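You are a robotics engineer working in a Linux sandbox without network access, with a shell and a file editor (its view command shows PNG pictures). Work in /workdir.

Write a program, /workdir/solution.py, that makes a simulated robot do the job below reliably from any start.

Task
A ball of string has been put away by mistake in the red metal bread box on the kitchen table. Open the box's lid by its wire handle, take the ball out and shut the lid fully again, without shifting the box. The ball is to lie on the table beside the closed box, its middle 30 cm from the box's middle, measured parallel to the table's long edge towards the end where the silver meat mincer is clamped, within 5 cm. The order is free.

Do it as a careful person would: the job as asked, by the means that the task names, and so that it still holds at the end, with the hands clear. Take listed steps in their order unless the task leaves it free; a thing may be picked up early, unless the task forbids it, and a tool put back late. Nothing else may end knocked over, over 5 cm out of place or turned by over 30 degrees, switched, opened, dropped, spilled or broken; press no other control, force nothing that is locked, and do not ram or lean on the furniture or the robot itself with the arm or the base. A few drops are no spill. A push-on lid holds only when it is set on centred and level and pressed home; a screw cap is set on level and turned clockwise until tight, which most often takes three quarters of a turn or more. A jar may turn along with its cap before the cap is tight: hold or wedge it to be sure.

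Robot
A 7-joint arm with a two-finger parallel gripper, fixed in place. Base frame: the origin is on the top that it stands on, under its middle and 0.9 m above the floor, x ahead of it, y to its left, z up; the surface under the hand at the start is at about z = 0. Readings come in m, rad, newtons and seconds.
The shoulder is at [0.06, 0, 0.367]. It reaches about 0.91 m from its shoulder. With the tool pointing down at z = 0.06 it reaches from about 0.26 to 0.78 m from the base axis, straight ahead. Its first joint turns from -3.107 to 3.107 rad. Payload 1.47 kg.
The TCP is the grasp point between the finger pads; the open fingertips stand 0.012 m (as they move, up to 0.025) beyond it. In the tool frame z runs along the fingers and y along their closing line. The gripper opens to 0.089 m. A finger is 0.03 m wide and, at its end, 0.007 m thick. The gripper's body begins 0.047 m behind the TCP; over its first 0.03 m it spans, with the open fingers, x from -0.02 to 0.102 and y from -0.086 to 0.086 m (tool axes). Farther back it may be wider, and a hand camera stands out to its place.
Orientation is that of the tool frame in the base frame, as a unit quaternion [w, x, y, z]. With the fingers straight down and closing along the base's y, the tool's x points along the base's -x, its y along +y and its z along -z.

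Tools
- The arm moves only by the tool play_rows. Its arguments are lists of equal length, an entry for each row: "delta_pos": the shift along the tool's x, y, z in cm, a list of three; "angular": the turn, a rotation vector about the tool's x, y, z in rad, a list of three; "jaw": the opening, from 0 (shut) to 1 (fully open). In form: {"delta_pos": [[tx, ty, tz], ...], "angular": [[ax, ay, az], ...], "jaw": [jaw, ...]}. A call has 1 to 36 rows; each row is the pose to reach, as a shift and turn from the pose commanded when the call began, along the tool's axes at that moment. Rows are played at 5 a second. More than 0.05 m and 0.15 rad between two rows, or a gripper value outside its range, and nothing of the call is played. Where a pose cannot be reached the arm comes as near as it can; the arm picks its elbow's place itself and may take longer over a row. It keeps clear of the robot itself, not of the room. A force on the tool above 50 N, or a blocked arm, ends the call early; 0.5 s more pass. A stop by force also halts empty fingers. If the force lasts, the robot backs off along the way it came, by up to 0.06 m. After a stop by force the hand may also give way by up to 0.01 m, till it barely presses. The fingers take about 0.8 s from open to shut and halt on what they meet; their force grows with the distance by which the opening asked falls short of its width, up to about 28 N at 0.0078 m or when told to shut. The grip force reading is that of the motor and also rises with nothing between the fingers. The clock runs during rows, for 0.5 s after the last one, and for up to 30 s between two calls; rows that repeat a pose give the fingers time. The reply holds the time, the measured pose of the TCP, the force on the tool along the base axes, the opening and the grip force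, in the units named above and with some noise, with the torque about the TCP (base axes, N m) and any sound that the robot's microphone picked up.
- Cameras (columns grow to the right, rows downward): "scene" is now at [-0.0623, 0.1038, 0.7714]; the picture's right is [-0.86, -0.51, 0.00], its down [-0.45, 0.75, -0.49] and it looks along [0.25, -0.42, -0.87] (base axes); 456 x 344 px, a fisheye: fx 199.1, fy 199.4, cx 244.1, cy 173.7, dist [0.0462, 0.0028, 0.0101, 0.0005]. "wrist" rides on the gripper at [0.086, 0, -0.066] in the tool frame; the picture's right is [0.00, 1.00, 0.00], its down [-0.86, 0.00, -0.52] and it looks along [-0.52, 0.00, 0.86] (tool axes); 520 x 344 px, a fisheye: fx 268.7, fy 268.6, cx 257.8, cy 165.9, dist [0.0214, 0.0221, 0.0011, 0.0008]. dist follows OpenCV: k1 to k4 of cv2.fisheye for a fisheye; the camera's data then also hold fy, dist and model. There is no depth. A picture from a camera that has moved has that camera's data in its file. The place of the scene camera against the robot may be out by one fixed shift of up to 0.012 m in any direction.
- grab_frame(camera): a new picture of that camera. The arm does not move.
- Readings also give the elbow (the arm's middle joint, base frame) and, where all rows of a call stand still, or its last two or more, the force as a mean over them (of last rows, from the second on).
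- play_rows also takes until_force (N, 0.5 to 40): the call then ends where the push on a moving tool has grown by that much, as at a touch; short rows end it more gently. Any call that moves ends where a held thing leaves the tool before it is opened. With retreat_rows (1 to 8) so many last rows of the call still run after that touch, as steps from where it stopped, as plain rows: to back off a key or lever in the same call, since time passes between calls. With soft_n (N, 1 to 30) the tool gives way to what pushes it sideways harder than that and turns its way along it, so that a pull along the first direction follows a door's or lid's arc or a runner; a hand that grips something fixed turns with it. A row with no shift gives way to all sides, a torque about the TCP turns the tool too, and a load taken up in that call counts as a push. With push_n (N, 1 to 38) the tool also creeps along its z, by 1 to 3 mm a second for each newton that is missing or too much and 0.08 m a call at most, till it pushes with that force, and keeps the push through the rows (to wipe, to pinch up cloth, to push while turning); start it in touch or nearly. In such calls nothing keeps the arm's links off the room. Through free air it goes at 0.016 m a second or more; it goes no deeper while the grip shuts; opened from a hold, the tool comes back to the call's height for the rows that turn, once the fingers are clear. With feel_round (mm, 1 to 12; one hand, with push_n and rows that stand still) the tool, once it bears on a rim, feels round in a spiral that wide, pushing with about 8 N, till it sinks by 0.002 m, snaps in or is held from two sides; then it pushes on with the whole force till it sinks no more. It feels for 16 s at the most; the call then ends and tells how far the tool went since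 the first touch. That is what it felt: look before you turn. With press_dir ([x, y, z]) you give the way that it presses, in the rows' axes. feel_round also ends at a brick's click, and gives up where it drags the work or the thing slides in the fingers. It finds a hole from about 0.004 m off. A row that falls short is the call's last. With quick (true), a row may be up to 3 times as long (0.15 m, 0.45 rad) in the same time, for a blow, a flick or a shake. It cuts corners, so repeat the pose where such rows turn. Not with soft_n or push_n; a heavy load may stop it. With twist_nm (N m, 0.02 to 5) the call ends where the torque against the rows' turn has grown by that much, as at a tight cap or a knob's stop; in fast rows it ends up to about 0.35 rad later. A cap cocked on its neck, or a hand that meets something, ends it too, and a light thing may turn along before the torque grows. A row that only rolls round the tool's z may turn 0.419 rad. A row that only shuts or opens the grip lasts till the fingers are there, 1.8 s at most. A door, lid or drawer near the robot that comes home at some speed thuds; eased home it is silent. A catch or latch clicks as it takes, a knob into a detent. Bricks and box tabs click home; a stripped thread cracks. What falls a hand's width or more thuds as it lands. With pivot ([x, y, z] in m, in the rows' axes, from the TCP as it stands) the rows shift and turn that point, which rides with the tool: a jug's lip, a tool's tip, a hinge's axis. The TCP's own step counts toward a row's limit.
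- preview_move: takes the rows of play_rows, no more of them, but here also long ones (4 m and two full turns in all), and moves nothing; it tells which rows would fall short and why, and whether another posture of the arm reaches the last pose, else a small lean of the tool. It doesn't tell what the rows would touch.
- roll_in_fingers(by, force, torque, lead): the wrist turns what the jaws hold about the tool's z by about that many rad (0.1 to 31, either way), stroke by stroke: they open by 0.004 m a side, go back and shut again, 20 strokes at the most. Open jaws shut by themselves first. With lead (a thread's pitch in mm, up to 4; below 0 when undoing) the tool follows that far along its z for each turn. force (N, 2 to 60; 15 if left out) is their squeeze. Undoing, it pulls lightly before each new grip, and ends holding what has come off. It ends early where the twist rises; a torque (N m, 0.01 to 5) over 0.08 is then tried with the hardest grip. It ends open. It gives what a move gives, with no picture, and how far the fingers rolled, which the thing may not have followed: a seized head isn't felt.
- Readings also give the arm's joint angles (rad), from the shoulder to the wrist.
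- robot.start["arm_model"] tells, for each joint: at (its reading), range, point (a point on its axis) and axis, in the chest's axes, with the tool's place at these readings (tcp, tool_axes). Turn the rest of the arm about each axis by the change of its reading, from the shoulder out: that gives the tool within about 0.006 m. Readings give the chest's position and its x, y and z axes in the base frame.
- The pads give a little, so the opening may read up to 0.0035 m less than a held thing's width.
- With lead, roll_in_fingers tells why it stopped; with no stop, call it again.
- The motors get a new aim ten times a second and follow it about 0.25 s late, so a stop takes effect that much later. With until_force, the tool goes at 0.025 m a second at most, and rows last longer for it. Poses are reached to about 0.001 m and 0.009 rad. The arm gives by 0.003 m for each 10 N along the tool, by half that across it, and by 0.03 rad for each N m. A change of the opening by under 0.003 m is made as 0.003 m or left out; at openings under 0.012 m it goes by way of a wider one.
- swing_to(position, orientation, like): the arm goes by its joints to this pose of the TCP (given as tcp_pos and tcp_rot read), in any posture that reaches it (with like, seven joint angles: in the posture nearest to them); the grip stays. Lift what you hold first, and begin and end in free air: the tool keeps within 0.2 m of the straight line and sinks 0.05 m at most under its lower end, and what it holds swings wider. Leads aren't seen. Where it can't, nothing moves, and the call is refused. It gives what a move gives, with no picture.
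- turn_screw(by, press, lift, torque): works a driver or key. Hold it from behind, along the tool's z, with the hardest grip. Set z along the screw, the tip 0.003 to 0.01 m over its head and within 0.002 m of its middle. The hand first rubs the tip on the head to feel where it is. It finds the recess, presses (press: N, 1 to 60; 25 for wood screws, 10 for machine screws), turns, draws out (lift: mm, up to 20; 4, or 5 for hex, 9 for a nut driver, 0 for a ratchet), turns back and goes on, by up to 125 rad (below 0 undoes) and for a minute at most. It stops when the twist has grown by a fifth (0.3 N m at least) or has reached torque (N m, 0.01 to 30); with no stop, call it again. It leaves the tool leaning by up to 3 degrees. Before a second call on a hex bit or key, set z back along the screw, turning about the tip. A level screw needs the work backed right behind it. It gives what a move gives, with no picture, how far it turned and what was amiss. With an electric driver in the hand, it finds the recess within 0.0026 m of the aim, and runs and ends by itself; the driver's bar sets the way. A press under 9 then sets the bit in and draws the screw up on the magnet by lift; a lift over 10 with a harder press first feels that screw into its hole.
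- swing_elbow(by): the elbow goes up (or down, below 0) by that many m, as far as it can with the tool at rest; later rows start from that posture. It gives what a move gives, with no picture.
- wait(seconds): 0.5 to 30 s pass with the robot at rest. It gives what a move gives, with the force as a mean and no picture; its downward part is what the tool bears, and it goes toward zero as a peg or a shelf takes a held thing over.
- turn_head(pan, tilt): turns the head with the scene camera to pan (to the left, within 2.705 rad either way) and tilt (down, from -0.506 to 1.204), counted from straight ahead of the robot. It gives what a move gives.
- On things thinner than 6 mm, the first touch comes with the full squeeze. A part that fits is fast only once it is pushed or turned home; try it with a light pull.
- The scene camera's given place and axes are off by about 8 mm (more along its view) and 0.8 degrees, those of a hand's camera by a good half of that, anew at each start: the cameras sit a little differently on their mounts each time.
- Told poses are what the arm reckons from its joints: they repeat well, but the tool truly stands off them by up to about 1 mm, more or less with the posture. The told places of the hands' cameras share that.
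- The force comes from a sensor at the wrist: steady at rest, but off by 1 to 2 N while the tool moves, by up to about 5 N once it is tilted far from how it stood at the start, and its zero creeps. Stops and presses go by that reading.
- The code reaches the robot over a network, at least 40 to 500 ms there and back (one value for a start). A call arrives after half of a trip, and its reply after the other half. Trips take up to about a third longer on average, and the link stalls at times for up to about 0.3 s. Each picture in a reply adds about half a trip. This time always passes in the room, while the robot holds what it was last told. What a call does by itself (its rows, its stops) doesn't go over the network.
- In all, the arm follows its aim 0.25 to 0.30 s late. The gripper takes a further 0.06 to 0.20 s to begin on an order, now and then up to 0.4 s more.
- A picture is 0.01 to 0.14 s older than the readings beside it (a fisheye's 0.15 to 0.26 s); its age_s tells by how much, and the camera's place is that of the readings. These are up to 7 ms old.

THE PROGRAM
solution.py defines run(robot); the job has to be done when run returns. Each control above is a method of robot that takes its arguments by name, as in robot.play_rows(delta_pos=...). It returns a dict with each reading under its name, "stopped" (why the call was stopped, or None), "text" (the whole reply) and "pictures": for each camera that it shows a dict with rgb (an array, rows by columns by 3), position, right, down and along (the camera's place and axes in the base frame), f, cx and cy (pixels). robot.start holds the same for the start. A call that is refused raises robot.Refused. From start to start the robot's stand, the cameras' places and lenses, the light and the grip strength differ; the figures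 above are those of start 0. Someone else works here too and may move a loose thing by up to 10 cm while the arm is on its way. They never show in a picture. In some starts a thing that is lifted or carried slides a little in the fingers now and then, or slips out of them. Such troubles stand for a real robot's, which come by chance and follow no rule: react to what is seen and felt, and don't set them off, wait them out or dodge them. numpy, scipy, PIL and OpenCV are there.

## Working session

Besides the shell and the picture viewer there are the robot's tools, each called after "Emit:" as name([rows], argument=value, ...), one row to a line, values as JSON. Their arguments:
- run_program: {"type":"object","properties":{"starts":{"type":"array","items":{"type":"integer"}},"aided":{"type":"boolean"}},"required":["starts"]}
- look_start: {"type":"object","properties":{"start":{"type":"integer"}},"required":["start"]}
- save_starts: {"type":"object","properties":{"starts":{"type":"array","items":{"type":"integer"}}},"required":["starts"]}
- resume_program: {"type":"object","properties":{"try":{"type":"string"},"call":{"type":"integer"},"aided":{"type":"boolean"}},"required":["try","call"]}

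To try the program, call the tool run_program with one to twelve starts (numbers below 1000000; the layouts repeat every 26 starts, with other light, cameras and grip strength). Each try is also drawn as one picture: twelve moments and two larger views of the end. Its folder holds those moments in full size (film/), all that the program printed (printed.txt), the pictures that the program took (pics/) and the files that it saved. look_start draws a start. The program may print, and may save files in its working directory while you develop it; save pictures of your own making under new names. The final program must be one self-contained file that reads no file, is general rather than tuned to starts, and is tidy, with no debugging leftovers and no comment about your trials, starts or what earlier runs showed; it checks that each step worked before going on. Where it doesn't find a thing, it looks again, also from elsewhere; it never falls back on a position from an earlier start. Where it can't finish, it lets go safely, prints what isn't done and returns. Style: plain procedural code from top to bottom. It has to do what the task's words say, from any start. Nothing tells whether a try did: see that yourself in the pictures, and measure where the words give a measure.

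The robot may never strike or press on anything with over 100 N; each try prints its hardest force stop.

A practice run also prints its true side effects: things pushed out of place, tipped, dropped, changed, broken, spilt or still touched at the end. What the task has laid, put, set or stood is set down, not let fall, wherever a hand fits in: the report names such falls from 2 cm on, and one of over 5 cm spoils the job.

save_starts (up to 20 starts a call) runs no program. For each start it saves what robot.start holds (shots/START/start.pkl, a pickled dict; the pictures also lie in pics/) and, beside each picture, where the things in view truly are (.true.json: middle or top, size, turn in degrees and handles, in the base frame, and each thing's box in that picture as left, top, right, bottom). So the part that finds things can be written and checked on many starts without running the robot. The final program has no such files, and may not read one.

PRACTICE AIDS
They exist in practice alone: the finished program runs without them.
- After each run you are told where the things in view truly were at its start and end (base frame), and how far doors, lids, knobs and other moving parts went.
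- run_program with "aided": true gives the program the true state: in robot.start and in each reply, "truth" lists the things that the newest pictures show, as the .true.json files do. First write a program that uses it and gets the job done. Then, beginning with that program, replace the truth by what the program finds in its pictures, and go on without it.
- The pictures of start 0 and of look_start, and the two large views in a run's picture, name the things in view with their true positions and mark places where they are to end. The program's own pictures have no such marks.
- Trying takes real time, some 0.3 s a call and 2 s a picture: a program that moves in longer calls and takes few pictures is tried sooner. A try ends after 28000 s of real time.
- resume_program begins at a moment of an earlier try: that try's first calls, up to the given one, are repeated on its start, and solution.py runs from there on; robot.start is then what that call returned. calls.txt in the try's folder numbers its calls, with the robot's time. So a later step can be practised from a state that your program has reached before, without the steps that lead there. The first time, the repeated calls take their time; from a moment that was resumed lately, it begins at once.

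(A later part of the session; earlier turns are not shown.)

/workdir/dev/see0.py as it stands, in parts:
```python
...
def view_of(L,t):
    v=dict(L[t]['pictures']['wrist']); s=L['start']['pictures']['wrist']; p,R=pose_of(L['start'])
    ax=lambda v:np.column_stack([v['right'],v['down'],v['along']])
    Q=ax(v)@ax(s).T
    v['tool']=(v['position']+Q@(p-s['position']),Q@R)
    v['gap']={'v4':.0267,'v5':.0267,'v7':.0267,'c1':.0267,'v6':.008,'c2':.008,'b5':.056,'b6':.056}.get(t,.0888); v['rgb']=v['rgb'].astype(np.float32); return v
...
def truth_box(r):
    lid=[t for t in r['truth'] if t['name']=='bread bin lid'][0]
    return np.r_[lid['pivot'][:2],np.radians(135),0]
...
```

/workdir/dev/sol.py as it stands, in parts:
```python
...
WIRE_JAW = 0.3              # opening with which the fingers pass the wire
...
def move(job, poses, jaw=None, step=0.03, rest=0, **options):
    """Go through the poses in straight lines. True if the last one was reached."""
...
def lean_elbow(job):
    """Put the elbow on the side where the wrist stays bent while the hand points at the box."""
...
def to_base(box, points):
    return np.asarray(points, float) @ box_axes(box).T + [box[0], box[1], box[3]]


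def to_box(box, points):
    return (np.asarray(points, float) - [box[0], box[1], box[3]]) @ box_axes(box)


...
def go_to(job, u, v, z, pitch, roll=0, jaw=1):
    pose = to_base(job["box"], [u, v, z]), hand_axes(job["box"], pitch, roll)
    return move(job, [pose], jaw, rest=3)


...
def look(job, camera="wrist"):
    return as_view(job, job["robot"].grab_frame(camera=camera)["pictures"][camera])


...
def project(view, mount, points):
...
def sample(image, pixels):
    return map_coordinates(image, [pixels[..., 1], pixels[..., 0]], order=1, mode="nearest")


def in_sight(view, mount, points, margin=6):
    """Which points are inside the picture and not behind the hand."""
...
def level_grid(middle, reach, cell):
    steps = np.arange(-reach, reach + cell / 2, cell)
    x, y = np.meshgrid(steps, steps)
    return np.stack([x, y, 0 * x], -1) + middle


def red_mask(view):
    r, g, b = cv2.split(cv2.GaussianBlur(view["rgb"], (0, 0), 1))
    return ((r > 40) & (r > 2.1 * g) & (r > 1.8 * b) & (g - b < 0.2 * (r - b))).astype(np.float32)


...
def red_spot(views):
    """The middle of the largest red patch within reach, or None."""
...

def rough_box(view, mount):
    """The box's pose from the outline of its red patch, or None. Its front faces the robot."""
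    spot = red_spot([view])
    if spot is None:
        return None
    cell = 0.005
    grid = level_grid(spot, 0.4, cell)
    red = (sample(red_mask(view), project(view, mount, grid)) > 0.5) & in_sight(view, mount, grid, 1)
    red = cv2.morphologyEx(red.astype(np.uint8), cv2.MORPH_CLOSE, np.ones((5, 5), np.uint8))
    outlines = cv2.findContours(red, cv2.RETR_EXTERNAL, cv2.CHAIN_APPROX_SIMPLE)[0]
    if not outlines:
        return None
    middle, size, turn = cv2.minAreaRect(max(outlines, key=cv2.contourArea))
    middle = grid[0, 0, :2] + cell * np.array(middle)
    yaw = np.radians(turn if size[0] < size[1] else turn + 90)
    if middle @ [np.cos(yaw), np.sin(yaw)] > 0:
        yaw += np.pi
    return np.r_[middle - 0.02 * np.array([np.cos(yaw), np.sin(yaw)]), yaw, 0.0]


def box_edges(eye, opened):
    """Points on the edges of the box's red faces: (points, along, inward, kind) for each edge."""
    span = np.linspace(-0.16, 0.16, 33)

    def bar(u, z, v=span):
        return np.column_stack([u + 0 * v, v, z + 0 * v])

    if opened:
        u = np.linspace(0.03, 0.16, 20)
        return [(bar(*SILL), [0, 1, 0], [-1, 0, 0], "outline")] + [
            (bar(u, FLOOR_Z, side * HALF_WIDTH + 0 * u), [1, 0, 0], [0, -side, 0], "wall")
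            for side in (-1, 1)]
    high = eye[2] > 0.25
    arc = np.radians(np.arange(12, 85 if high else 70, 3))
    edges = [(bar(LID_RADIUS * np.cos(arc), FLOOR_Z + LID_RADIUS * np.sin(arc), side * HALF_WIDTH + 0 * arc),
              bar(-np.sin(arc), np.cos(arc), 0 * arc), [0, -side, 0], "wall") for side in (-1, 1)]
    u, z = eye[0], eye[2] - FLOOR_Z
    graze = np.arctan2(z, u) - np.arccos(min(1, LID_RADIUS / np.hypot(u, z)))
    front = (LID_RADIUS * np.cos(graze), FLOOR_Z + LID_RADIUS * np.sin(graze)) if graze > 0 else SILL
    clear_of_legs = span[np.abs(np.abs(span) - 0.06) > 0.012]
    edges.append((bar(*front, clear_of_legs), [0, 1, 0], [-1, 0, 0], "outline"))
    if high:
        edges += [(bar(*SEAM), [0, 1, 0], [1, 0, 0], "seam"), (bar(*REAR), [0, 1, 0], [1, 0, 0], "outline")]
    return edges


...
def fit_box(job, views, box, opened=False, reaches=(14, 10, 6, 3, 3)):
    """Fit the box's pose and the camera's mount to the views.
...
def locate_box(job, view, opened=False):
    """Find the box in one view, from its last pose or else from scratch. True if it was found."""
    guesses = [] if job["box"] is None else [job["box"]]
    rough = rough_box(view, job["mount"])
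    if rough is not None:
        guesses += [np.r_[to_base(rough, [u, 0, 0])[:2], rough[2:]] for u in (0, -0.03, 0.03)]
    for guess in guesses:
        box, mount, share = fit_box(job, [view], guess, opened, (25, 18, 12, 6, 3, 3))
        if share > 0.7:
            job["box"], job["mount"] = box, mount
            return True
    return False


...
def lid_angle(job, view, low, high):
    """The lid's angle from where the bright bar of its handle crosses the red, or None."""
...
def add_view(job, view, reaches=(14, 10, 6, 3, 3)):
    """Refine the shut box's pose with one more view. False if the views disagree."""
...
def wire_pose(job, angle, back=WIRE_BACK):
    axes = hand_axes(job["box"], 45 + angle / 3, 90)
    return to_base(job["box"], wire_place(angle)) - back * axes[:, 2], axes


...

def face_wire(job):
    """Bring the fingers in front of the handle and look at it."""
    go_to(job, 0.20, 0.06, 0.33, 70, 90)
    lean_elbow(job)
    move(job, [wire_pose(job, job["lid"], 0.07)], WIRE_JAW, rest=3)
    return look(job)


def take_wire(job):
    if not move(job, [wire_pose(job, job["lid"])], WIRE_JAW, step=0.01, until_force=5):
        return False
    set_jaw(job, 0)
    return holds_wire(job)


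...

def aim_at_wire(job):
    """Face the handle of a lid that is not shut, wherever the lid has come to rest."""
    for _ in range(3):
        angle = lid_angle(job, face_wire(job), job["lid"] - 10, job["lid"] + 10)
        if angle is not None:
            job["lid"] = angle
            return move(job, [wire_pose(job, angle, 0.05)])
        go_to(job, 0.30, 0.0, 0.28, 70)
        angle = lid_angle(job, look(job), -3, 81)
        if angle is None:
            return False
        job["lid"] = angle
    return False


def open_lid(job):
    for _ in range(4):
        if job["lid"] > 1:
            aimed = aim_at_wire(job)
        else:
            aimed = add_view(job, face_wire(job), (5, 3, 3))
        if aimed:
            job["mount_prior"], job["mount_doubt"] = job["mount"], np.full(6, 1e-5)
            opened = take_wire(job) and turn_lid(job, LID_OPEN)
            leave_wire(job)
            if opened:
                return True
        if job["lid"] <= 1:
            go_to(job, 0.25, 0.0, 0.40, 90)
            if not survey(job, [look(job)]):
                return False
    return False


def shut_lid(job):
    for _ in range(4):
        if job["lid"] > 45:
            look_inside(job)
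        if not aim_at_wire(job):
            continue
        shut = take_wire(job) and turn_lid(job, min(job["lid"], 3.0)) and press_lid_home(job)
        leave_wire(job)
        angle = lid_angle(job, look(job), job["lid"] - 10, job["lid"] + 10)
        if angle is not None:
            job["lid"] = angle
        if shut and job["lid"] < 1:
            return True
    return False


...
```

```bash
cd /workdir && sed -n 340,430p dev/sol.py; cat dev/see0.py; cat dev/logm.py dev/mont.py
```

```text
    rise = np.radians(WIRE_RISE + angle)
    return np.stack([WIRE_ARM * np.cos(rise), 0 * rise, FLOOR_Z + WIRE_ARM * np.sin(rise)], -1)


def lid_angle(job, view, low, high):
    """The lid's angle from where the bright bar of its handle crosses the red, or None."""
    angles = np.arange(max(low, -3), min(high, 81), 0.2)
    bar = wire_place(angles)[:, None] + np.linspace(-0.04, 0.04, 17)[:, None] * [0, 1, 0]
    eye = to_box(job["box"], camera_pose(view, job["mount"])[0])
    across = np.cross(bar - eye, [0, 1, 0])
    across /= np.linalg.norm(across, axis=-1, keepdims=True)
    r, g, _ = cv2.split(view["rgb"])
    redness = (r - g) / (r + g + 20)

    def band(*offsets):
        points = to_base(job["box"], [bar + offset * across for offset in offsets])
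        return sample(redness, project(view, job["mount"], points)).mean((0, 2))

    score = (band(-0.0065, -0.005) + band(0.005, 0.0065)) / 2 - band(-0.003, -0.0015, 0, 0.0015, 0.003)
    score *= in_sight(view, job["mount"], to_base(job["box"], bar)).mean(1) > 0.7
    return angles[np.argmax(score)] if score.max() > 0.2 else None


# ---------------------------------------------------------------- seeing the table and the ball

def table_direction(job, view):
    """The direction of the table's long edge, towards the mincer's end, or None.

    The box stands at the end without the mincer and faces the rest of the table.
    """
    box, mount, cell = job["box"], job["mount"], 0.005
    grid = level_grid([0.15, 0, 0], 0.65, cell)
    points = to_base(box, grid)
    pixels = project(view, mount, points)
    r, g, b = cv2.split(view["rgb"])
    warmth = cv2.GaussianBlur(sample(np.clip((r - g) / (r + g + b + 20), -0.03, 0.12), pixels), (0, 0), 1.5)
    behind_box = sample(cv2.dilate(red_mask(view), np.ones((31, 31), np.uint8)), pixels) > 0
    usable = in_sight(view, mount, points) & ~behind_box
    u, v = grid[usable][:, :2].T
    slope_v, slope_u = (slope[usable] for slope in np.gradient(warmth))
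    best_score, best_turn = 0, 0
    for turn in np.radians(np.arange(-45, 45, 0.25)):
        offset = v * np.cos(turn) - u * np.sin(turn)
        fall = -np.sign(offset) * (slope_v * np.cos(turn) - slope_u * np.sin(turn))
        lines = np.bincount(((offset + 1.2) / cell).astype(int), fall)
        score = cell * np.convolve(lines, np.ones(3)).max()
        if score > best_score:
            best_score, best_turn = score, turn
    if best_score < 0.015:
        return None
    return box_axes(box) @ [np.cos(best_turn), np.sin(best_turn), 0]


def in_box(job, point):
    u, v, _ = to_box(job["box"], point)
    return REAR[0] < u < SILL[0] and abs(v) < HALF_WIDTH


def see_ball(job, view):
    """The middle of the round tan patch of the ball's size, in the box or on the table, or None."""
    r, g, b = cv2.split(cv2.GaussianBlur(view["rgb"], (0, 0), 1.5))
    tan = (g - b - 0.15 * np.abs(r - g)) / (r + g + b + 20) * (r > g)
    eye = camera_pose(view, job["mount"])[0]
    best_flaw, best = 1.0, None
    for level in np.arange(0.02, 0.19, 0.01):
        mask = cv2.morphologyEx((tan > level).astype(np.uint8), cv2.MORPH_OPEN, np.ones((5, 5), np.uint8))
        _, labels, stats, _ = cv2.connectedComponentsWithStats(mask)
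        for label in np.flatnonzero((stats[:, 4] > 200) & (stats[:, 4] < 30000)):
            rows, columns = np.nonzero(labels == label)
            bundle = rays(view, job["mount"], columns, rows)
            ray = bundle.mean(0)
            if ray[2] > -0.2:
                continue
            ray /= np.linalg.norm(ray)
            for ground in (FLOOR_Z, 0.0):
                distance = (job["box"][3] + ground + BALL_HALF_HEIGHT - eye[2]) / ray[2]
                if in_box(job, eye + distance * ray):
                    break
            narrow, wide = 2 * np.sqrt(np.linalg.eigvalsh(np.cov(bundle.T))[1:].clip(1e-12))
            radius = np.sqrt(narrow * wide)
            stray = np.mean(np.linalg.norm(bundle - ray, axis=1) > 1.1 * radius)
            flaw = np.linalg.norm([np.log(radius * distance / BALL_RADIUS) / 0.2,
                                   np.log(wide / narrow) / 0.3, stray / 0.06])
            u, v, _ = to_box(job["box"], eye + distance * ray)
            if flaw < best_flaw and REAR[0] < u < 0.6 and abs(v) < 0.3:
                best_flaw, best = flaw, eye + distance * ray
    return best


# ---------------------------------------------------------------- finding the box

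import pickle,glob,cv2,numpy as np
from scipy.ndimage import map_coordinates
from scipy.optimize import least_squares
from scipy.spatial.transform import Rotation as Rot
UP=np.array([0,0,1.])
def pose_of(r):
    w, x, y, z = r["tcp_rot"]
    return np.array(r["tcp_pos"], float), Rot.from_quat([x, y, z, w]).as_matrix()
def view_of(L,t):
    v=dict(L[t]['pictures']['wrist']); s=L['start']['pictures']['wrist']; p,R=pose_of(L['start'])
    ax=lambda v:np.column_stack([v['right'],v['down'],v['along']])
    Q=ax(v)@ax(s).T
    v['tool']=(v['position']+Q@(p-s['position']),Q@R)
    v['gap']={'v4':.0267,'v5':.0267,'v7':.0267,'c1':.0267,'v6':.008,'c2':.008,'b5':.056,'b6':.056}.get(t,.0888); v['rgb']=v['rgb'].astype(np.float32); return v
def camera(v,off):
    A=np.column_stack([v['right'],v['down'],v['along']])
    return np.array(v['position'])+A@off[:3], A@Rot.from_rotvec(off[3:]).as_matrix()
def project(v,off,pts):
    c,A=camera(v,off); q=(pts-c)@A
    r=np.hypot(q[...,0],q[...,1])+1e-12; t=np.arctan2(r,q[...,2])
    k=v['dist']; d=t*(1+k[0]*t**2+k[1]*t**4+k[2]*t**6+k[3]*t**8)
    return np.stack([v['cx']+v['f']*d*q[...,0]/r, v['cy']+v['fy']*d*q[...,1]/r],-1)
def in_sight(v,pts):
    p,R=v['tool']; c=(np.array(v['position'])-p)@R; d=(pts-p)@R-c
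    ok=np.ones(pts.shape[:-1],bool)
    for x in (0.018,0,-0.018):
        s=(x-c[0])/np.minimum(d[...,0],-1e-9); y=c[1]+s*d[...,1]; z=c[2]+s*d[...,2]
        ok&=~((s<1)&(((z<0.033-0.14*v["gap"])&(np.abs(y)>v['gap']/2-0.005))|(z<-0.03)))
    return ok
def place(box,uvz):
    c,s=np.cos(box[2]),np.sin(box[2])
    return np.asarray(uvz)@np.array([[c,s,0],[s,-c,0],[0,0,1]])+[box[0],box[1],box[3]]
def local(box,p):
    c,s=np.cos(box[2]),np.sin(box[2])
    return (np.asarray(p)-[box[0],box[1],box[3]])@np.array([[c,s,0],[s,-c,0],[0,0,1]])
SH=dict(RL=.174,VH=.18,FU=.174,FZ=.005,SU=0.,SZ=.183,BU=-.087,BZ=.185,PU=.174,PV=.178,PZ=.01)
def model(S,eye,opened):
    # points, tangents, inward steps, kind
    P=[];T=[];I=[];K=[]
    def add(p,t,i,k):
        p=np.array(p);P.append(p);T.append(np.broadcast_to(t,p.shape));I.append(np.broadcast_to(i,p.shape));K.append(np.full(len(p),k))
    vs=np.linspace(-.16,.16,33); bar=lambda u,z,vs=vs:np.column_stack([np.full(len(vs),u),vs,np.full(len(vs),z)])
    if opened:
        add(bar(S['PU'],S['PZ']),[0,1,0],[-1,0,0],1)
        us=np.linspace(.03,.16,20)
        for s in(-1,1): add(np.column_stack([us,0*us+s*S['PV'],0*us+S['PZ']]),[1,0,0],[0,-s,0],0)
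    else:
        th=np.radians(np.linspace(12,84,25))
        for s in(-1,1): add(np.column_stack([S['RL']*np.cos(th),0*th+s*S['VH'],.01+S['RL']*np.sin(th)]),np.column_stack([-np.sin(th),0*th,np.cos(th)]),[0,-s,0],0)
        d=np.hypot(eye[0],eye[2]-.01); t=np.arctan2(eye[2]-.01,eye[0])-np.arccos(min(1,S['RL']/d))
        vv=vs[np.abs(np.abs(vs)-.06)>.012]
        if t>0: add(bar(S['RL']*np.cos(t),.01+S['RL']*np.sin(t),vv),[0,1,0],[-np.cos(t),0,-np.sin(t)],1)
        else: add(bar(S['FU'],S['FZ'],vv),[0,1,0],[-1,0,1],1)
        add(bar(S['SU'],S['SZ']),[0,1,0],[1,0,0],2)
        add(bar(S['BU'],S['BZ']),[0,1,0],[1,0,-1],1)
    return np.vstack(P),np.vstack(T),np.vstack(I),np.concatenate(K)
def match(v,box,off,S,W,opened=False):
    eye=local(box,v['position']); P,T,I,K=model(S,eye,opened)
    x=project(v,off,place(box,P)); t=project(v,off,place(box,P+1e-3*T))-x; t/=np.linalg.norm(t,axis=1)[:,None]
    n=np.column_stack([t[:,1],-t[:,0]]); n*=-np.sign(np.sum(n*(project(v,off,place(box,P+1e-3*I))-x),1))[:,None]
    h,w=v['rgb'].shape[:2]
    ok=in_sight(v,place(box,P))&(x.min(1)>6)&(x[:,0]<w-7)&(x[:,1]<h-7)
    if not opened and eye[2]<.25: ok&=P[:,0]>.04
    s=np.arange(-W-3,W+3.01,.5)
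    g=x[:,None,None]+s[None,:,None,None]*n[:,None,None]+np.arange(-2,3)[None,None,:,None]*t[:,None,None]
    r,gr=[map_coordinates(v['rgb'][...,c],[g[...,1],g[...,0]],order=1,mode='nearest').mean(2) for c in(0,1)]
    f=np.where((K==1)[:,None],r-gr,r)
    step=f[:,4:-8]+f[:,3:-9]-f[:,8:-4]-f[:,9:-3]
    dip=f[:,:-12]+f[:,12:]-2*f[:,6:-6]
    sc=np.where((K==2)[:,None],dip,step)/2
    sc=sc*np.clip((r[:,:-12]/(gr[:,:-12]+1)-1)/1.0,0.1,1)*0+sc*(r[:,:-12]>1.25*gr[:,:-12])
    k=1+np.argmax(sc[:,1:-1],1); i=np.arange(len(k)); a,b,c=sc[i,k-1],sc[i,k],sc[i,k+1]
    d=s[6:-6][k]+.5*np.clip((a-c)/(2*np.minimum(a+c-2*b,-1e-6)),-1,1)
    good=ok&(b>10)
    return dict(v=v,idx=np.where(good)[0],x=(x+d[:,None]*n)[good],n=n[good],eye=eye,opened=opened,tot=ok.sum(),K=K[good])
def resid(m,box,off,S):
    P=model(S,m['eye'],m['opened'])[0][m['idx']]
    return np.sum((project(m['v'],off,place(box,P))-m['x'])*m['n'],1)
def truth_box(r):
    lid=[t for t in r['truth'] if t['name']=='bread bin lid'][0]
    return np.r_[lid['pivot'][:2],np.radians(135),0]
if __name__=='__main__':
    np.set_printoptions(precision=2,suppress=True,linewidth=200)
    runs=sorted(glob.glob('/workdir/runs/006_*'))
    D=[]
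    for rn in runs:
        L=dict(pickle.load(open(rn+'/log.pkl','rb')))
        D.append(dict(box=truth_box(L['start']),views=[(t,view_of(L,t),t[0]=='b') for t in('v0','v1','v2','v3','v4','e1','b1','b8')]))
    S=dict(SH);keys=[k for k in S if k not in('PZ',)];offs=np.zeros((len(D),6))
    for W in(12,7,4,3):
        Ms=[[match(v,d['box'],o,S,W,op) for t,v,op in d['views']] for d,o in zip(D,offs)]
        def F(z):
            s=dict(S);s.update(zip(keys,z[:len(keys)]));oo=z[len(keys):].reshape(-1,6)
            return np.concatenate([resid(m,d['box'],o,s) for d,o,ms in zip(D,oo,Ms) for m in ms]+[(oo/([.005]*3+[.01]*3)).ravel()*.3,(z[:len(keys)]-[SH[k] for k in keys])/.02])
        z=least_squares(F,np.r_[[S[k] for k in keys],offs.ravel()],loss='cauchy',f_scale=W/6,x_scale=.001,max_nfev=15).x
        S.update(zip(keys,z[:len(keys)]));offs=z[len(keys):].reshape(-1,6)
        print(W,{k:round(float(x),4) for k,x in S.items()},np.median(np.abs(F(z))))
    print(offs*1e3)
    for j,(t,_,_) in enumerate(D[0]['views']):
        e=[(resid(ms[j],d['box'],o,S),ms[j]['K']) for d,o,ms in zip(D,offs,Ms)]
        r=np.concatenate([a for a,b in e]);K=np.concatenate([b for a,b in e])
        print(t,len(r)/sum(ms[j]['tot'] for ms in Ms),[(k,round(np.median(r[K==k]),2),round(np.median(np.abs(r[K==k])),2)) for k in range(3) if (K==k).any()])
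    ims=[]
    for m in Ms[3]:
        im=np.ascontiguousarray(m['v']['rgb'][...,::-1].astype(np.uint8)); r=resid(m,D[3]['box'],offs[3],S)
        for x,e in zip(m['x'],r): cv2.circle(im,tuple(np.round(x).astype(int)),1,(0,255,0) if abs(e)<1 else (255,255,0),-1)
        ims.append(im)
    cv2.imwrite('/tmp/a.png',np.vstack([np.hstack(ims[:4]),np.hstack(ims[4:])]))
    pickle.dump((S,dict(zip(runs,offs))),open('/workdir/dev/shape.pkl','wb'))
import sys,pickle,cv2,numpy as np
# logm.py out cols scale run:tag,tag ...
out=sys.argv[1]; cols=int(sys.argv[2]); sc=float(sys.argv[3]); ims=[]
for spec in sys.argv[4:]:
    run,tags=spec.split(':'); L=pickle.load(open(f'/workdir/runs/{run}/log.pkl','rb'))
    for t,r in L:
        if t in tags.split(',') or tags=='*':
            for c,p in r['pictures'].items():
                im=cv2.resize(np.ascontiguousarray(p['rgb'][:,:,::-1]),None,fx=sc,fy=sc,interpolation=cv2.INTER_CUBIC if sc>1 else cv2.INTER_AREA)
                cv2.putText(im,run+' '+t,(3,12),0,0.4,(0,255,255),1); ims.append(im)
h=max(i.shape[0] for i in ims);w=max(i.shape[1] for i in ims);rows=-(-len(ims)//cols)
M=np.zeros((rows*h,cols*w,3),np.uint8)
for k,i in enumerate(ims): M[k//cols*h:k//cols*h+i.shape[0],k%cols*w:k%cols*w+i.shape[1]]=i
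cv2.imwrite(out,M)
import sys,cv2,numpy as np
out=sys.argv[1]; cols=int(sys.argv[2]); sc=float(sys.argv[3]); fs=sys.argv[4:]
ims=[]
for f in fs:
    im=cv2.imread(f); im=cv2.resize(im,None,fx=sc,fy=sc,interpolation=cv2.INTER_CUBIC if sc>1 else cv2.INTER_AREA)
    cv2.putText(im,'/'.join(f.split('/')[-3:]).replace('pics/',''),(3,12),0,0.4,(0,255,255),1)
    ims.append(im)
h=max(i.shape[0] for i in ims);w=max(i.shape[1] for i in ims)
rows=-(-len(ims)//cols)
M=np.zeros((rows*h,cols*w,3),np.uint8)
for k,i in enumerate(ims): M[k//cols*h:k//cols*h+i.shape[0],k%cols*w:k%cols*w+i.shape[1]]=i
cv2.imwrite(out,M)
```

```bash
cd /workdir/dev && python logm.py /tmp/m1.png 3 1 006_start1:v0,v2,v4,v7,b1,b2,b8,c1,e1 && ls /tmp/m1.png
```

```text
/tmp/m1.png
```

View /tmp/m1.png

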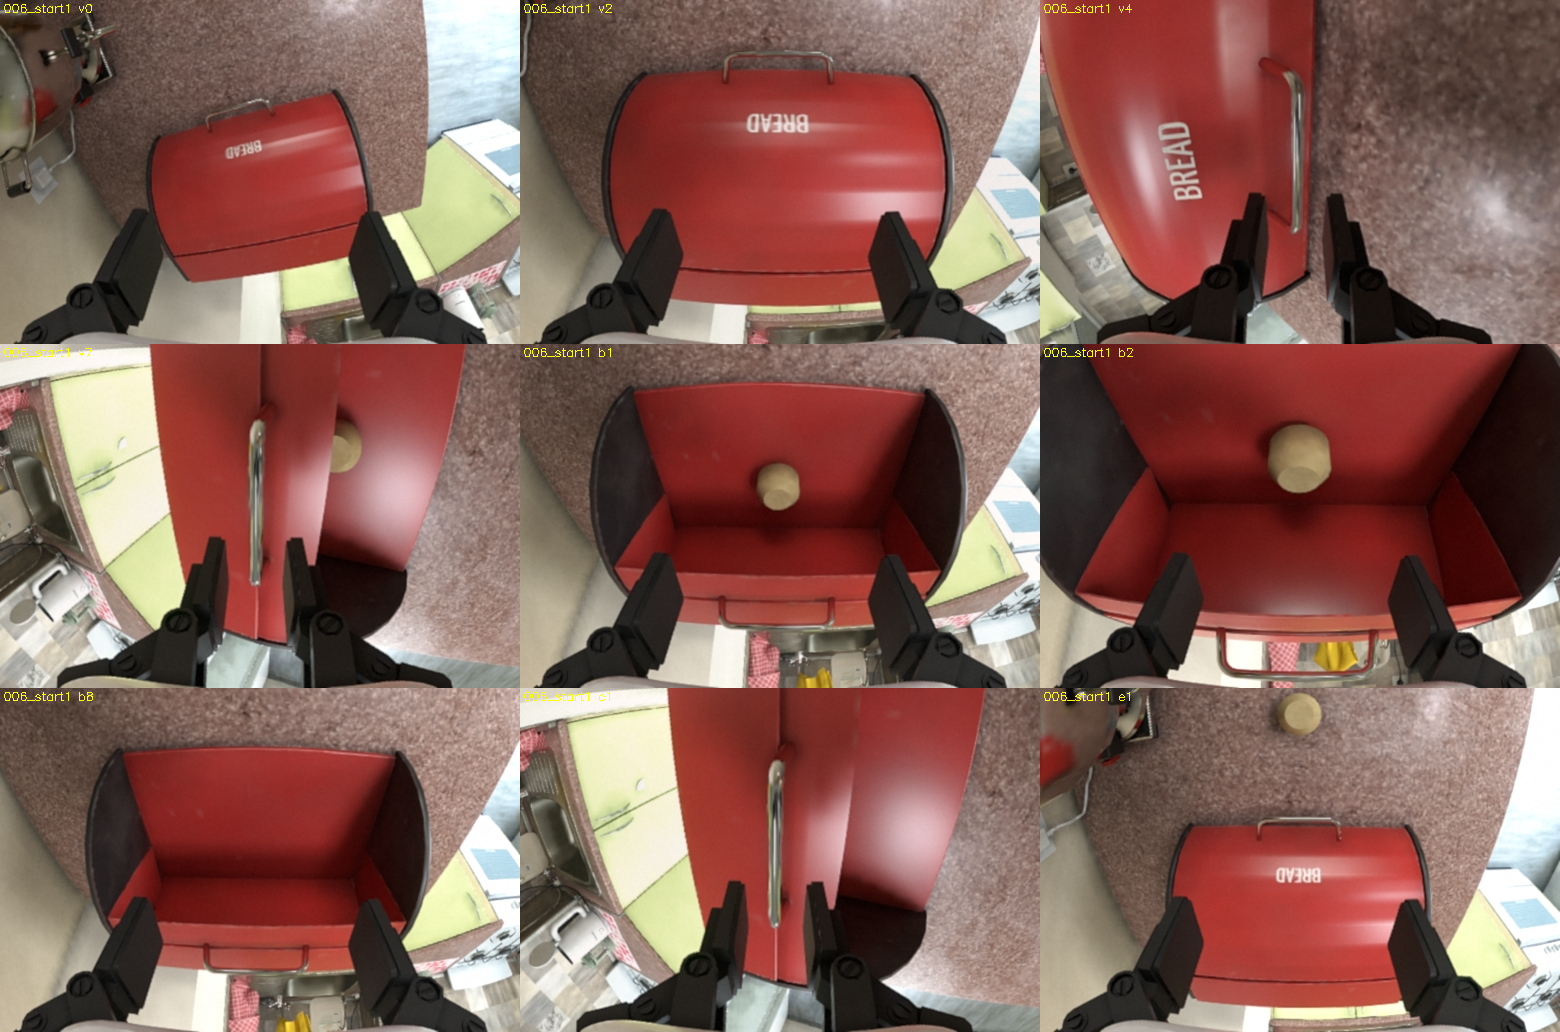

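View /workdir/start0/pics/000_scene.png

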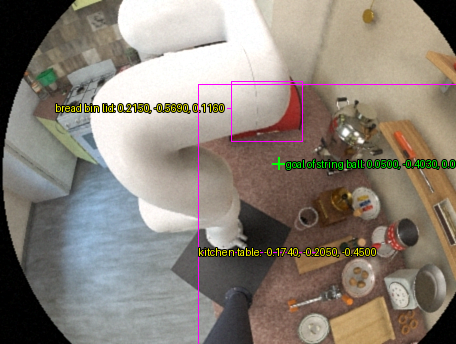

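```bash
cd /workdir/dev && cat > t3.py <<'E'
import pickle,glob,json,sys,numpy as np,time,cv2
import sol
from see0 import view_of,truth_box
np.set_printoptions(precision=1,suppress=True,linewidth=200)
def newjob(r): return {"reply":r,"box":None,"lid":0.,"views":[],"mount":np.zeros(6),"mount_prior":np.zeros(6),"mount_doubt":np.array([0.005,0.005,0.008,0.008,0.008,0.008])}
w=lambda d:np.r_[d[:2],(d[2]+np.pi)%(2*np.pi)-np.pi]*1e3
for rn in sorted(glob.glob('/workdir/runs/006_*')):
    L=dict(pickle.load(open(rn+'/log.pkl','rb')));tb=truth_box(L['start']);job=newjob(L['start'])
    v=view_of(L,'v0')
    ok=sol.locate_box(job,v);job['views']=[v]
    oks=[sol.add_view(job,view_of(L,t),(5,3,3) if t=='v4' else (14,10,6,3,3)) for t in('v2','v1','v3','v4')]
    job["mount_prior"], job["mount_doubt"] = job["mount"], np.full(6, 1e-5)
    for t in('b1','b8'):
        v=view_of(L,t)
        b,m,s=sol.fit_box(job,[v],job['box'],True,(3,))
        b2,m,s2=sol.fit_box(job,[v],job['box'],True,(25, 18, 12, 6, 3, 3))
        rb=sol.rough_box(v,job['mount'])
        print(rn[-7:],t,'known',w(b-job['box']),round(s,2),'wide',w(b2-job['box']),round(s2,2),'rough',w(rb-tb))
E
python t3.py
```

```text
_start1 b1 known [-0.1  0.3 -1.8] 1.0 wide [-0.1  0.3 -1.8] 1.0 rough [   25.9   -49.6 -1570.8]
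_start1 b8 known [-1.   0.1 -0.4] 1.0 wide [-1.   0.1 -0.4] 1.0 rough [   26.5   -48.  -1549.5]
_start2 b1 known [ 1.5 -2.1  4.9] 1.0 wide [ 1.5 -2.1  4.8] 1.0 rough [   43.1   -68.4 -1570.8]
_start2 b8 known [ 3.8 -1.1  3.4] 1.0 wide [ 4.  -1.2  4.9] 1.0 rough [   36.6   -73.9 -1510.9]
_start3 b1 known [ 0.9  0.3 -0.1] 1.0 wide [ 0.9  0.3 -0.1] 1.0 rough [   30.6   -65.9 -1570.8]
_start3 b8 known [-0.4 -1.2 -0.6] 1.0 wide [-0.4 -1.2 -0.6] 1.0 rough [   30.6   -58.4 -1570.8]
_start4 b1 known [ 2.2 -1.6  2.7] 1.0 wide [ 2.2 -1.6  2.6] 1.0 rough [   51.    -82.1 -1551.2]
_start4 b8 known [ 1.9 -1.5  2.7] 1.0 wide [ 1.9 -1.5  2.7] 1.0 rough [   44.6   -75.9 -1570.8]
_start5 b1 known [ 1.6 -1.6  1.9] 1.0 wide [ 1.6 -1.6  1.9] 1.0 rough [   28.1   -58.4 -1570.8]
_start5 b8 known [ 0.9 -1.5 -0.8] 1.0 wide [ 0.9 -1.5 -0.8] 1.0 rough [   31.7   -54.1 -1495.7]
_start6 b1 known [ 1.7 -1.8  0.7] 1.0 wide [ 1.7 -1.8  0.7] 1.0 rough [   31.9   -67.1 -1570.8]
_start6 b8 known [ 3.6 -1.1  0.4] 1.0 wide [ 3.6 -1.1  0.3] 1.0 rough [   29.4   -64.6 -1570.8]
_start7 b1 known [ 2.7 -1.4  4.3] 1.0 wide [ 2.7 -1.4  4.3] 1.0 rough [   34.6   -63.4 -1570.8]
_start7 b8 known [ 1.8 -0.1  1.7] 1.0 wide [ 1.8 -0.1  1.7] 1.0 rough [   32.1   -55.7 -1551.9]
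_start9 b1 known [ 2.6 -1.3  4.3] 1.0 wide [ 2.6 -1.3  4.3] 1.0 rough [   43.1   -63.4 -1570.8]
_start9 b8 known [ 2.5 -1.9  3.9] 1.0 wide [ 2.5 -1.9  4. ] 1.0 rough [   44.1   -56.7 -1593. ]
```

```bash
cd /workdir/dev && python - <<'E'
s=open('sol.py').read()
a=s.index('def rough_box'); b=s.index('def box_edges')
s=s[:a]+'''def rough_poses(view, mount):
    """Poses that the box may have, from the outline of its red patch. Its front faces the robot."""
    spot = red_spot([view])
    if spot is None:
        return []
    cell = 0.005
    grid = level_grid(spot, 0.4, cell)
    red = (sample(red_mask(view), project(view, mount, grid)) > 0.5) & in_sight(view, mount, grid, 1)
    red = cv2.morphologyEx(red.astype(np.uint8), cv2.MORPH_CLOSE, np.ones((5, 5), np.uint8))
    outlines = cv2.findContours(red, cv2.RETR_EXTERNAL, cv2.CHAIN_APPROX_SIMPLE)[0]
    if not outlines:
        return []
    middle, size, turn = cv2.minAreaRect(max(outlines, key=cv2.contourArea))
    middle = grid[0, 0, :2] + cell * np.array(middle)
    poses = []
    for yaw in np.radians([turn, turn + 90] if size[0] < size[1] else [turn + 90, turn]):
        front = np.array([np.cos(yaw), np.sin(yaw)])
        if middle @ front > 0:
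            yaw, front = yaw + np.pi, -front
        poses += [np.r_[middle + u * front, yaw, 0.0] for u in (-0.02, -0.05, 0.01, 0.04)]
    return poses


'''+s[b:]
s=s.replace('''    guesses = [] if job["box"] is None else [job["box"]]
    rough = rough_box(view, job["mount"])
    if rough is not None:
        guesses += [np.r_[to_base(rough, [u, 0, 0])[:2], rough[2:]] for u in (0, -0.03, 0.03)]
    for guess in guesses:
''','''    last = [] if job["box"] is None else [job["box"]]
    for guess in last + rough_poses(view, job["mount"]):
''')
a=s.index('def face_wire'); b=s.index('def take_wire')
s=s[:a]+'''def face_wire(job, angle):
    """Bring the fingers in front of where the handle is at this angle of the lid, and look."""
    go_to(job, 0.20, 0.06, 0.33, 70, 90)
    lean_elbow(job)
    move(job, [wire_pose(job, angle, 0.07)], WIRE_JAW, rest=3)
    return look(job)


'''+s[b:]
a=s.index('def aim_at_wire'); b=s.index('def open_lid')
s=s[:a]+'''def aim_at_wire(job):
    """Face the handle, wherever on its arc it has come to rest. True if it was seen."""
    for guess in (job["lid"], 65, 40, 15):
        angle = lid_angle(job, face_wire(job, guess), guess)
        if angle is not None and abs(angle - guess) > 3:
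            angle = lid_angle(job, face_wire(job, angle), angle)
        if angle is not None:
            job["lid"] = angle
            return move(job, [wire_pose(job, angle, 0.05)])
    return False


'''+s[b:]
s=s.replace('add_view(job, face_wire(job), (5, 3, 3))','add_view(job, face_wire(job, 0.0), (5, 3, 3))')
s=s.replace('lid_angle(job, look(job), job["lid"] - 10, job["lid"] + 10)','lid_angle(job, look(job), job["lid"])')
s=s.replace('''def lid_angle(job, view, low, high):
    """The lid's angle from where the bright bar of its handle crosses the red, or None."""
    angles = np.arange(max(low, -3), min(high, 81), 0.2)''','''def lid_angle(job, view, guess):
    """The lid's angle, near the guess, from where the handle's bright bar crosses the red, or None."""
    angles = np.arange(max(guess - 16, -3), min(guess + 16, 81), 0.2)''')
open('sol.py','w').write(s)
E
cat > wrap.py <<'E'


# ---- dev tracing
import pickle as _pk, time as _time, traceback as _tb
_T = open('trace.txt', 'w'); _LOG = []; _D = [0]
np.set_printoptions(precision=4, suppress=True, linewidth=220)
def _fmt(x):
    if isinstance(x, dict): return 'view%d' % x['n'] if 'n' in x else 'dict'
    if isinstance(x, (list, tuple)): return '[' + ','.join(_fmt(y) for y in x[:4]) + ']'
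    if isinstance(x, (float, np.floating)): return '%.3f' % x
    if isinstance(x, np.ndarray) and x.ndim == 2: return 'R'
    return str(x)
def _wrap(name):
    f = globals()[name]
    def g(job, *a, **k):
        quiet = name in ('move', 'look', 'see_ball', 'lid_angle', 'fit_box', 'choose_grasp', 'table_direction', 'lean_elbow')
        if not quiet: print('  ' * _D[0] + name, _fmt(a), file=_T, flush=True)
        _D[0] += 1; t = _time.process_time()
        out = f(job, *a, **k)
        _D[0] -= 1; r = job['reply']
        if name == 'look':
            out['n'] = len(_LOG)
            _LOG.append(dict(view=dict(out, rgb=out['rgb'].astype(np.uint8)), job={k: v for k, v in job.items() if k not in ('robot', 'views', 'reply')}, truth=r.get('truth'), stack=[s.name for s in _tb.extract_stack() if s.name != 'g'][-4:]))
        if name in ('move', 'lean_elbow'):
            uvz = to_box(job['box'], r['tcp_pos']) if job['box'] is not None else r['tcp_pos']
            print('  ' * _D[0] + name, out, 't', r['time'], 'uvz', np.round(uvz, 3), 'F', r['force'], 'w', r['gripper_width'], 'q', np.round(r['joint angles'], 2), r['stopped'] or '', 'OOR' if 'out of reach' in r['text'] else '', k or '', file=_T, flush=True)
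        else:
            print('  ' * _D[0] + name, _fmt(a) if quiet else '', '->', _fmt(out), 'lid %.1f' % job['lid'], 'cpu %.1f' % (_time.process_time() - t), file=_T, flush=True)
        return out
    globals()[name] = g
for _n in 'move look see_ball lid_angle fit_box choose_grasp table_direction lean_elbow survey find_box find_goal open_lid shut_lid lay_ball take_ball carry_ball search_ball look_inside aim_at_wire take_wire turn_lid press_lid_home do_job'.split(): _wrap(_n)
_run = run
def run(robot):
    try: _run(robot)
    finally: _pk.dump(_LOG, open('log.pkl', 'wb'))
E
cat sol.py wrap.py > ../solution.py; python -c "
import ast;ast.parse(open('/workdir/solution.py').read())"; sed -i 's/rb=sol.rough_box(v,job\[.mount.\])/j=dict(job,box=None);ok=sol.locate_box(j,v,True)/; s/.rough.,w(rb-tb)/"scratch",ok and w(j["box"]-job["box"])/' t3.py; python t3.py
```

```text
_start1 b1 known [-0.1  0.3 -1.8] 1.0 wide [-0.1  0.3 -1.8] 1.0 scratch [-0.1  0.3 -1.8]
_start1 b8 known [-1.   0.1 -0.4] 1.0 wide [-1.   0.1 -0.4] 1.0 scratch [ 1.4  4.1 -0.4]
_start2 b1 known [ 1.5 -2.1  4.9] 1.0 wide [ 1.5 -2.1  4.8] 1.0 scratch [ 1.5 -2.1  4.8]
_start2 b8 known [ 3.8 -1.1  3.4] 1.0 wide [ 4.  -1.2  4.9] 1.0 scratch [ 4.  -1.2  4.9]
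_start3 b1 known [ 0.9  0.3 -0.1] 1.0 wide [ 0.9  0.3 -0.1] 1.0 scratch [ 0.9  0.3 -0.1]
_start3 b8 known [-0.4 -1.2 -0.6] 1.0 wide [-0.4 -1.2 -0.6] 1.0 scratch [-0.4 -1.2 -0.6]
_start4 b1 known [ 2.2 -1.6  2.7] 1.0 wide [ 2.2 -1.6  2.6] 1.0 scratch False
_start4 b8 known [ 1.9 -1.5  2.7] 1.0 wide [ 1.9 -1.5  2.7] 1.0 scratch [ 1.9 -1.5  2.7]
_start5 b1 known [ 1.6 -1.6  1.9] 1.0 wide [ 1.6 -1.6  1.9] 1.0 scratch [ 1.6 -1.6  1.9]
_start5 b8 known [ 0.9 -1.5 -0.8] 1.0 wide [ 0.9 -1.5 -0.8] 1.0 scratch [ 0.9 -1.5 -0.8]
_start6 b1 known [ 1.7 -1.8  0.7] 1.0 wide [ 1.7 -1.8  0.7] 1.0 scratch [ 1.7 -1.8  0.7]
_start6 b8 known [ 3.6 -1.1  0.4] 1.0 wide [ 3.6 -1.1  0.3] 1.0 scratch [ 3.6 -1.1  0.3]
_start7 b1 known [ 2.7 -1.4  4.3] 1.0 wide [ 2.7 -1.4  4.3] 1.0 scratch [ 2.7 -1.4  4.3]
_start7 b8 known [ 1.8 -0.1  1.7] 1.0 wide [ 1.8 -0.1  1.7] 1.0 scratch [ 1.8 -0.1  1.7]
_start9 b1 known [ 2.6 -1.3  4.3] 1.0 wide [ 2.6 -1.3  4.3] 1.0 scratch [ 2.6 -1.3  4.3]
_start9 b8 known [ 2.5 -1.9  3.9] 1.0 wide [ 2.5 -1.9  4. ] 1.0 scratch [ 2.5 -1.9  4. ]
```

Emit:
run_program(starts=[0,8,10])

```text
start 0: the program ran to its end; ended at 133 s after 56 calls; force stops 0; side effects: none; picture: runs/007_start0/film.png
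truly, at the start (base frame, m): bread bin lid middle [0.215, -0.569, 0.116], turned to -0.0 degrees (shut 0.0, open 78.0); kitchen table middle [-0.174, -0.205, -0.45], turned -135.0 degrees
truly, at the end (base frame, m): bread bin lid middle [0.215, -0.569, 0.116], turned to -0.0 degrees (shut 0.0, open 78.0); string ball middle [0.048, -0.398, 0.026], turned -135.0 degrees; kitchen table middle [-0.174, -0.205, -0.45], turned -135.0 degrees; samovar tap middle [-0.097, -0.479, 0.178], turned to 0.0 degrees (shut 0.0, open 90.0); samovar lid middle [-0.191, -0.573, 0.319], turned 135.0 degrees; electric samovar middle [-0.165, -0.547, 0.15], turned 135.0 degrees; samovar switch middle [-0.126, -0.637, 0.042], turned to -12.0 degrees (shut -12.0, open 12.0); bread bin middle [0.262, -0.616, 0.093], turned -135.0 degrees; coffee mill crank middle [-0.29, -0.276, 0.181], turned to -0.0 degrees (shut 0.0, open 360.0); coffee bean glass middle [-0.17, -0.198, 0.053], turned -135.0 degrees; coffee mill middle [-0.254, -0.311, 0.075], turned 135.0 degrees; coffee mill drawer middle [-0.249, -0.306, 0.026], slid to -0.0 (shut 0.0, open 0.082); lighter trigger middle [-0.345, -0.418, 0.38], slid to -0.0 (shut 0.0, open 0.007); piezo gas lighter middle [-0.379, -0.411, 0.38], turned 135.0 degrees
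truly, parts that move: bread bin lid turns from 0 (shut) to 78 (open) degrees: -0 at the start, -0 to 75.1 on the way, -0 at the end; samovar tap turns from 0 (shut) to 90 (open) degrees: 0 at the start, 0 to 0 on the way, 0 at the end; samovar switch turns from -12 (shut) to 12 (open) degrees: -12 at the start, -12 to -12 on the way, -12 at the end; coffee mill drawer slides from 0 (shut) to 82 (open) mm: -0 at the start, -0 to -0 on the way, -0 at the end; coffee mill crank turns from 0 (shut) to 360 (open) degrees: -0 at the start, -0 to -0 on the way, -0 at the end; lighter trigger slides from 0 (shut) to 7 (open) mm: -0 at the start, -0 to -0 on the way, -0 at the end
Done: the ball lies at its place and the lid is shut.

start 8: the program ran to its end; ended at 106 s after 56 calls; force stops 0; side effects: none; picture: runs/007_start8/film.png
truly, at the start (base frame, m): bread bin lid middle [0.286, -0.569, 0.116], turned to -0.0 degrees (shut 0.0, open 78.0); kitchen table middle [-0.104, -0.205, -0.45], turned -135.0 degrees; samovar lid middle [-0.12, -0.573, 0.319], turned 135.0 degrees; piezo gas lighter middle [-0.308, -0.411, 0.38], turned 135.0 degrees; samovar tap middle [-0.027, -0.479, 0.178], turned to 0.0 degrees (shut 0.0, open 90.0); coffee mill crank middle [-0.219, -0.276, 0.181], turned to -0.0 degrees (shut 0.0, open 360.0); electric samovar middle [-0.095, -0.547, 0.15], turned 135.0 degrees; coffee mill middle [-0.184, -0.311, 0.075], turned 135.0 degrees; nutcracker lever middle [-0.287, -0.174, 0.163], turned to 0.2 degrees (shut 0.0, open 66.0); long match middle [-0.46, -0.267, 0.377], turned 135.0 degrees; long match box middle [-0.464, -0.272, 0.381], turned 135.0 degrees; long match middle [-0.468, -0.276, 0.377], turned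 135.0 degrees; long match middle [-0.477, -0.284, 0.377], turned 135.0 degrees; sweet dish middle [-0.332, -0.431, 0.011], turned 176.0 degrees; coffee bean glass middle [-0.099, -0.198, 0.053], turned -135.0 degrees; red wrapped sweet middle [-0.351, -0.413, 0.011], turned -133.0 degrees
truly, at the end (base frame, m): bread bin lid middle [0.286, -0.569, 0.116], turned to -0.0 degrees (shut 0.0, open 78.0); string ball middle [0.121, -0.4, 0.026], turned -135.0 degrees; kitchen table middle [-0.104, -0.205, -0.45], turned -135.0 degrees; samovar tap middle [-0.027, -0.479, 0.178], turned to 0.0 degrees (shut 0.0, open 90.0); samovar lid middle [-0.12, -0.573, 0.319], turned 135.0 degrees; electric samovar middle [-0.095, -0.547, 0.15], turned 135.0 degrees; samovar switch middle [-0.056, -0.637, 0.042], turned to -12.0 degrees (shut -12.0, open 12.0); bread bin middle [0.333, -0.616, 0.093], turned -135.0 degrees; coffee mill crank middle [-0.219, -0.276, 0.181], turned to -0.0 degrees (shut 0.0, open 360.0); coffee bean glass middle [-0.099, -0.198, 0.053], turned -135.0 degrees; coffee mill middle [-0.184, -0.311, 0.075], turned 135.0 degrees; coffee mill drawer middle [-0.178, -0.306, 0.026], slid to -0.0 (shut 0.0, open 0.082); lighter trigger middle [-0.275, -0.418, 0.38], slid to -0.0 (shut 0.0, open 0.007); piezo gas lighter middle [-0.308, -0.411, 0.38], turned 135.0 degrees
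truly, parts that move: bread bin lid turns from 0 (shut) to 78 (open) degrees: -0 at the start, -0 to 74.9 on the way, -0 at the end; samovar tap turns from 0 (shut) to 90 (open) degrees: 0 at the start, 0 to 0 on the way, 0 at the end; coffee mill crank turns from 0 (shut) to 360 (open) degrees: -0 at the start, -0 to -0 on the way, -0 at the end; nutcracker lever turns from 0 (shut) to 66 (open) degrees: 0.2 at the start, 0.2 to 0.2 on the way, 0.2 at the end; samovar switch turns from -12 (shut) to 12 (open) degrees: -12 at the start, -12 to -12 on the way, -12 at the end; coffee mill drawer slides from 0 (shut) to 82 (open) mm: -0 at the start, -0 to -0 on the way, -0 at the end; lighter trigger slides from 0 (shut) to 7 (open) mm: -0 at the start, -0 to -0 on the way, -0 at the end
Done: the ball lies at its place and the lid is shut.

start 10: the program ran to its end; ended at 131 s after 56 calls; force stops 0; side effects: none; picture: runs/007_start10/film.png
truly, at the start (base frame, m): bread bin lid middle [0.322, -0.604, 0.116], turned to -0.0 degrees (shut 0.0, open 78.0); kitchen table middle [-0.068, -0.241, -0.45], turned -135.0 degrees
truly, at the end (base frame, m): bread bin lid middle [0.322, -0.604, 0.116], turned to -0.0 degrees (shut 0.0, open 78.0); string ball middle [0.153, -0.433, 0.026], turned -135.0 degrees; kitchen table middle [-0.068, -0.241, -0.45], turned -135.0 degrees; samovar tap middle [0.009, -0.515, 0.178], turned to 0.0 degrees (shut 0.0, open 90.0); samovar lid middle [-0.085, -0.608, 0.319], turned 135.0 degrees; electric samovar middle [-0.059, -0.583, 0.15], turned 135.0 degrees; samovar switch middle [-0.02, -0.672, 0.042], turned to -12.0 degrees (shut -12.0, open 12.0); bread bin middle [0.369, -0.651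, 0.093], turned -135.0 degrees; coffee mill crank middle [-0.184, -0.311, 0.181], turned to -0.0 degrees (shut 0.0, open 360.0); coffee bean glass middle [-0.064, -0.233, 0.053], turned -135.0 degrees; coffee mill middle [-0.148, -0.347, 0.075], turned 135.0 degrees; coffee mill drawer middle [-0.143, -0.341, 0.026], slid to -0.0 (shut 0.0, open 0.082); lighter trigger middle [-0.239, -0.453, 0.38], slid to -0.0 (shut 0.0, open 0.007); piezo gas lighter middle [-0.273, -0.446, 0.38], turned 135.0 degrees
truly, parts that move: bread bin lid turns from 0 (shut) to 78 (open) degrees: -0 at the start, -0 to 75.2 on the way, -0 at the end; samovar tap turns from 0 (shut) to 90 (open) degrees: 0 at the start, 0 to 0 on the way, 0 at the end; lighter trigger slides from 0 (shut) to 7 (open) mm: -0 at the start, -0 to -0 on the way, -0 at the end; samovar switch turns from -12 (shut) to 12 (open) degrees: -12 at the start, -12 to -12 on the way, -12 at the end; coffee mill crank turns from 0 (shut) to 360 (open) degrees: -0 at the start, -0 to -0 on the way, -0 at the end; coffee mill drawer slides from 0 (shut) to 82 (open) mm: -0 at the start, -0 to -0 on the way, -0 at the end
Done: the ball lies at its place and the lid is shut.
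```

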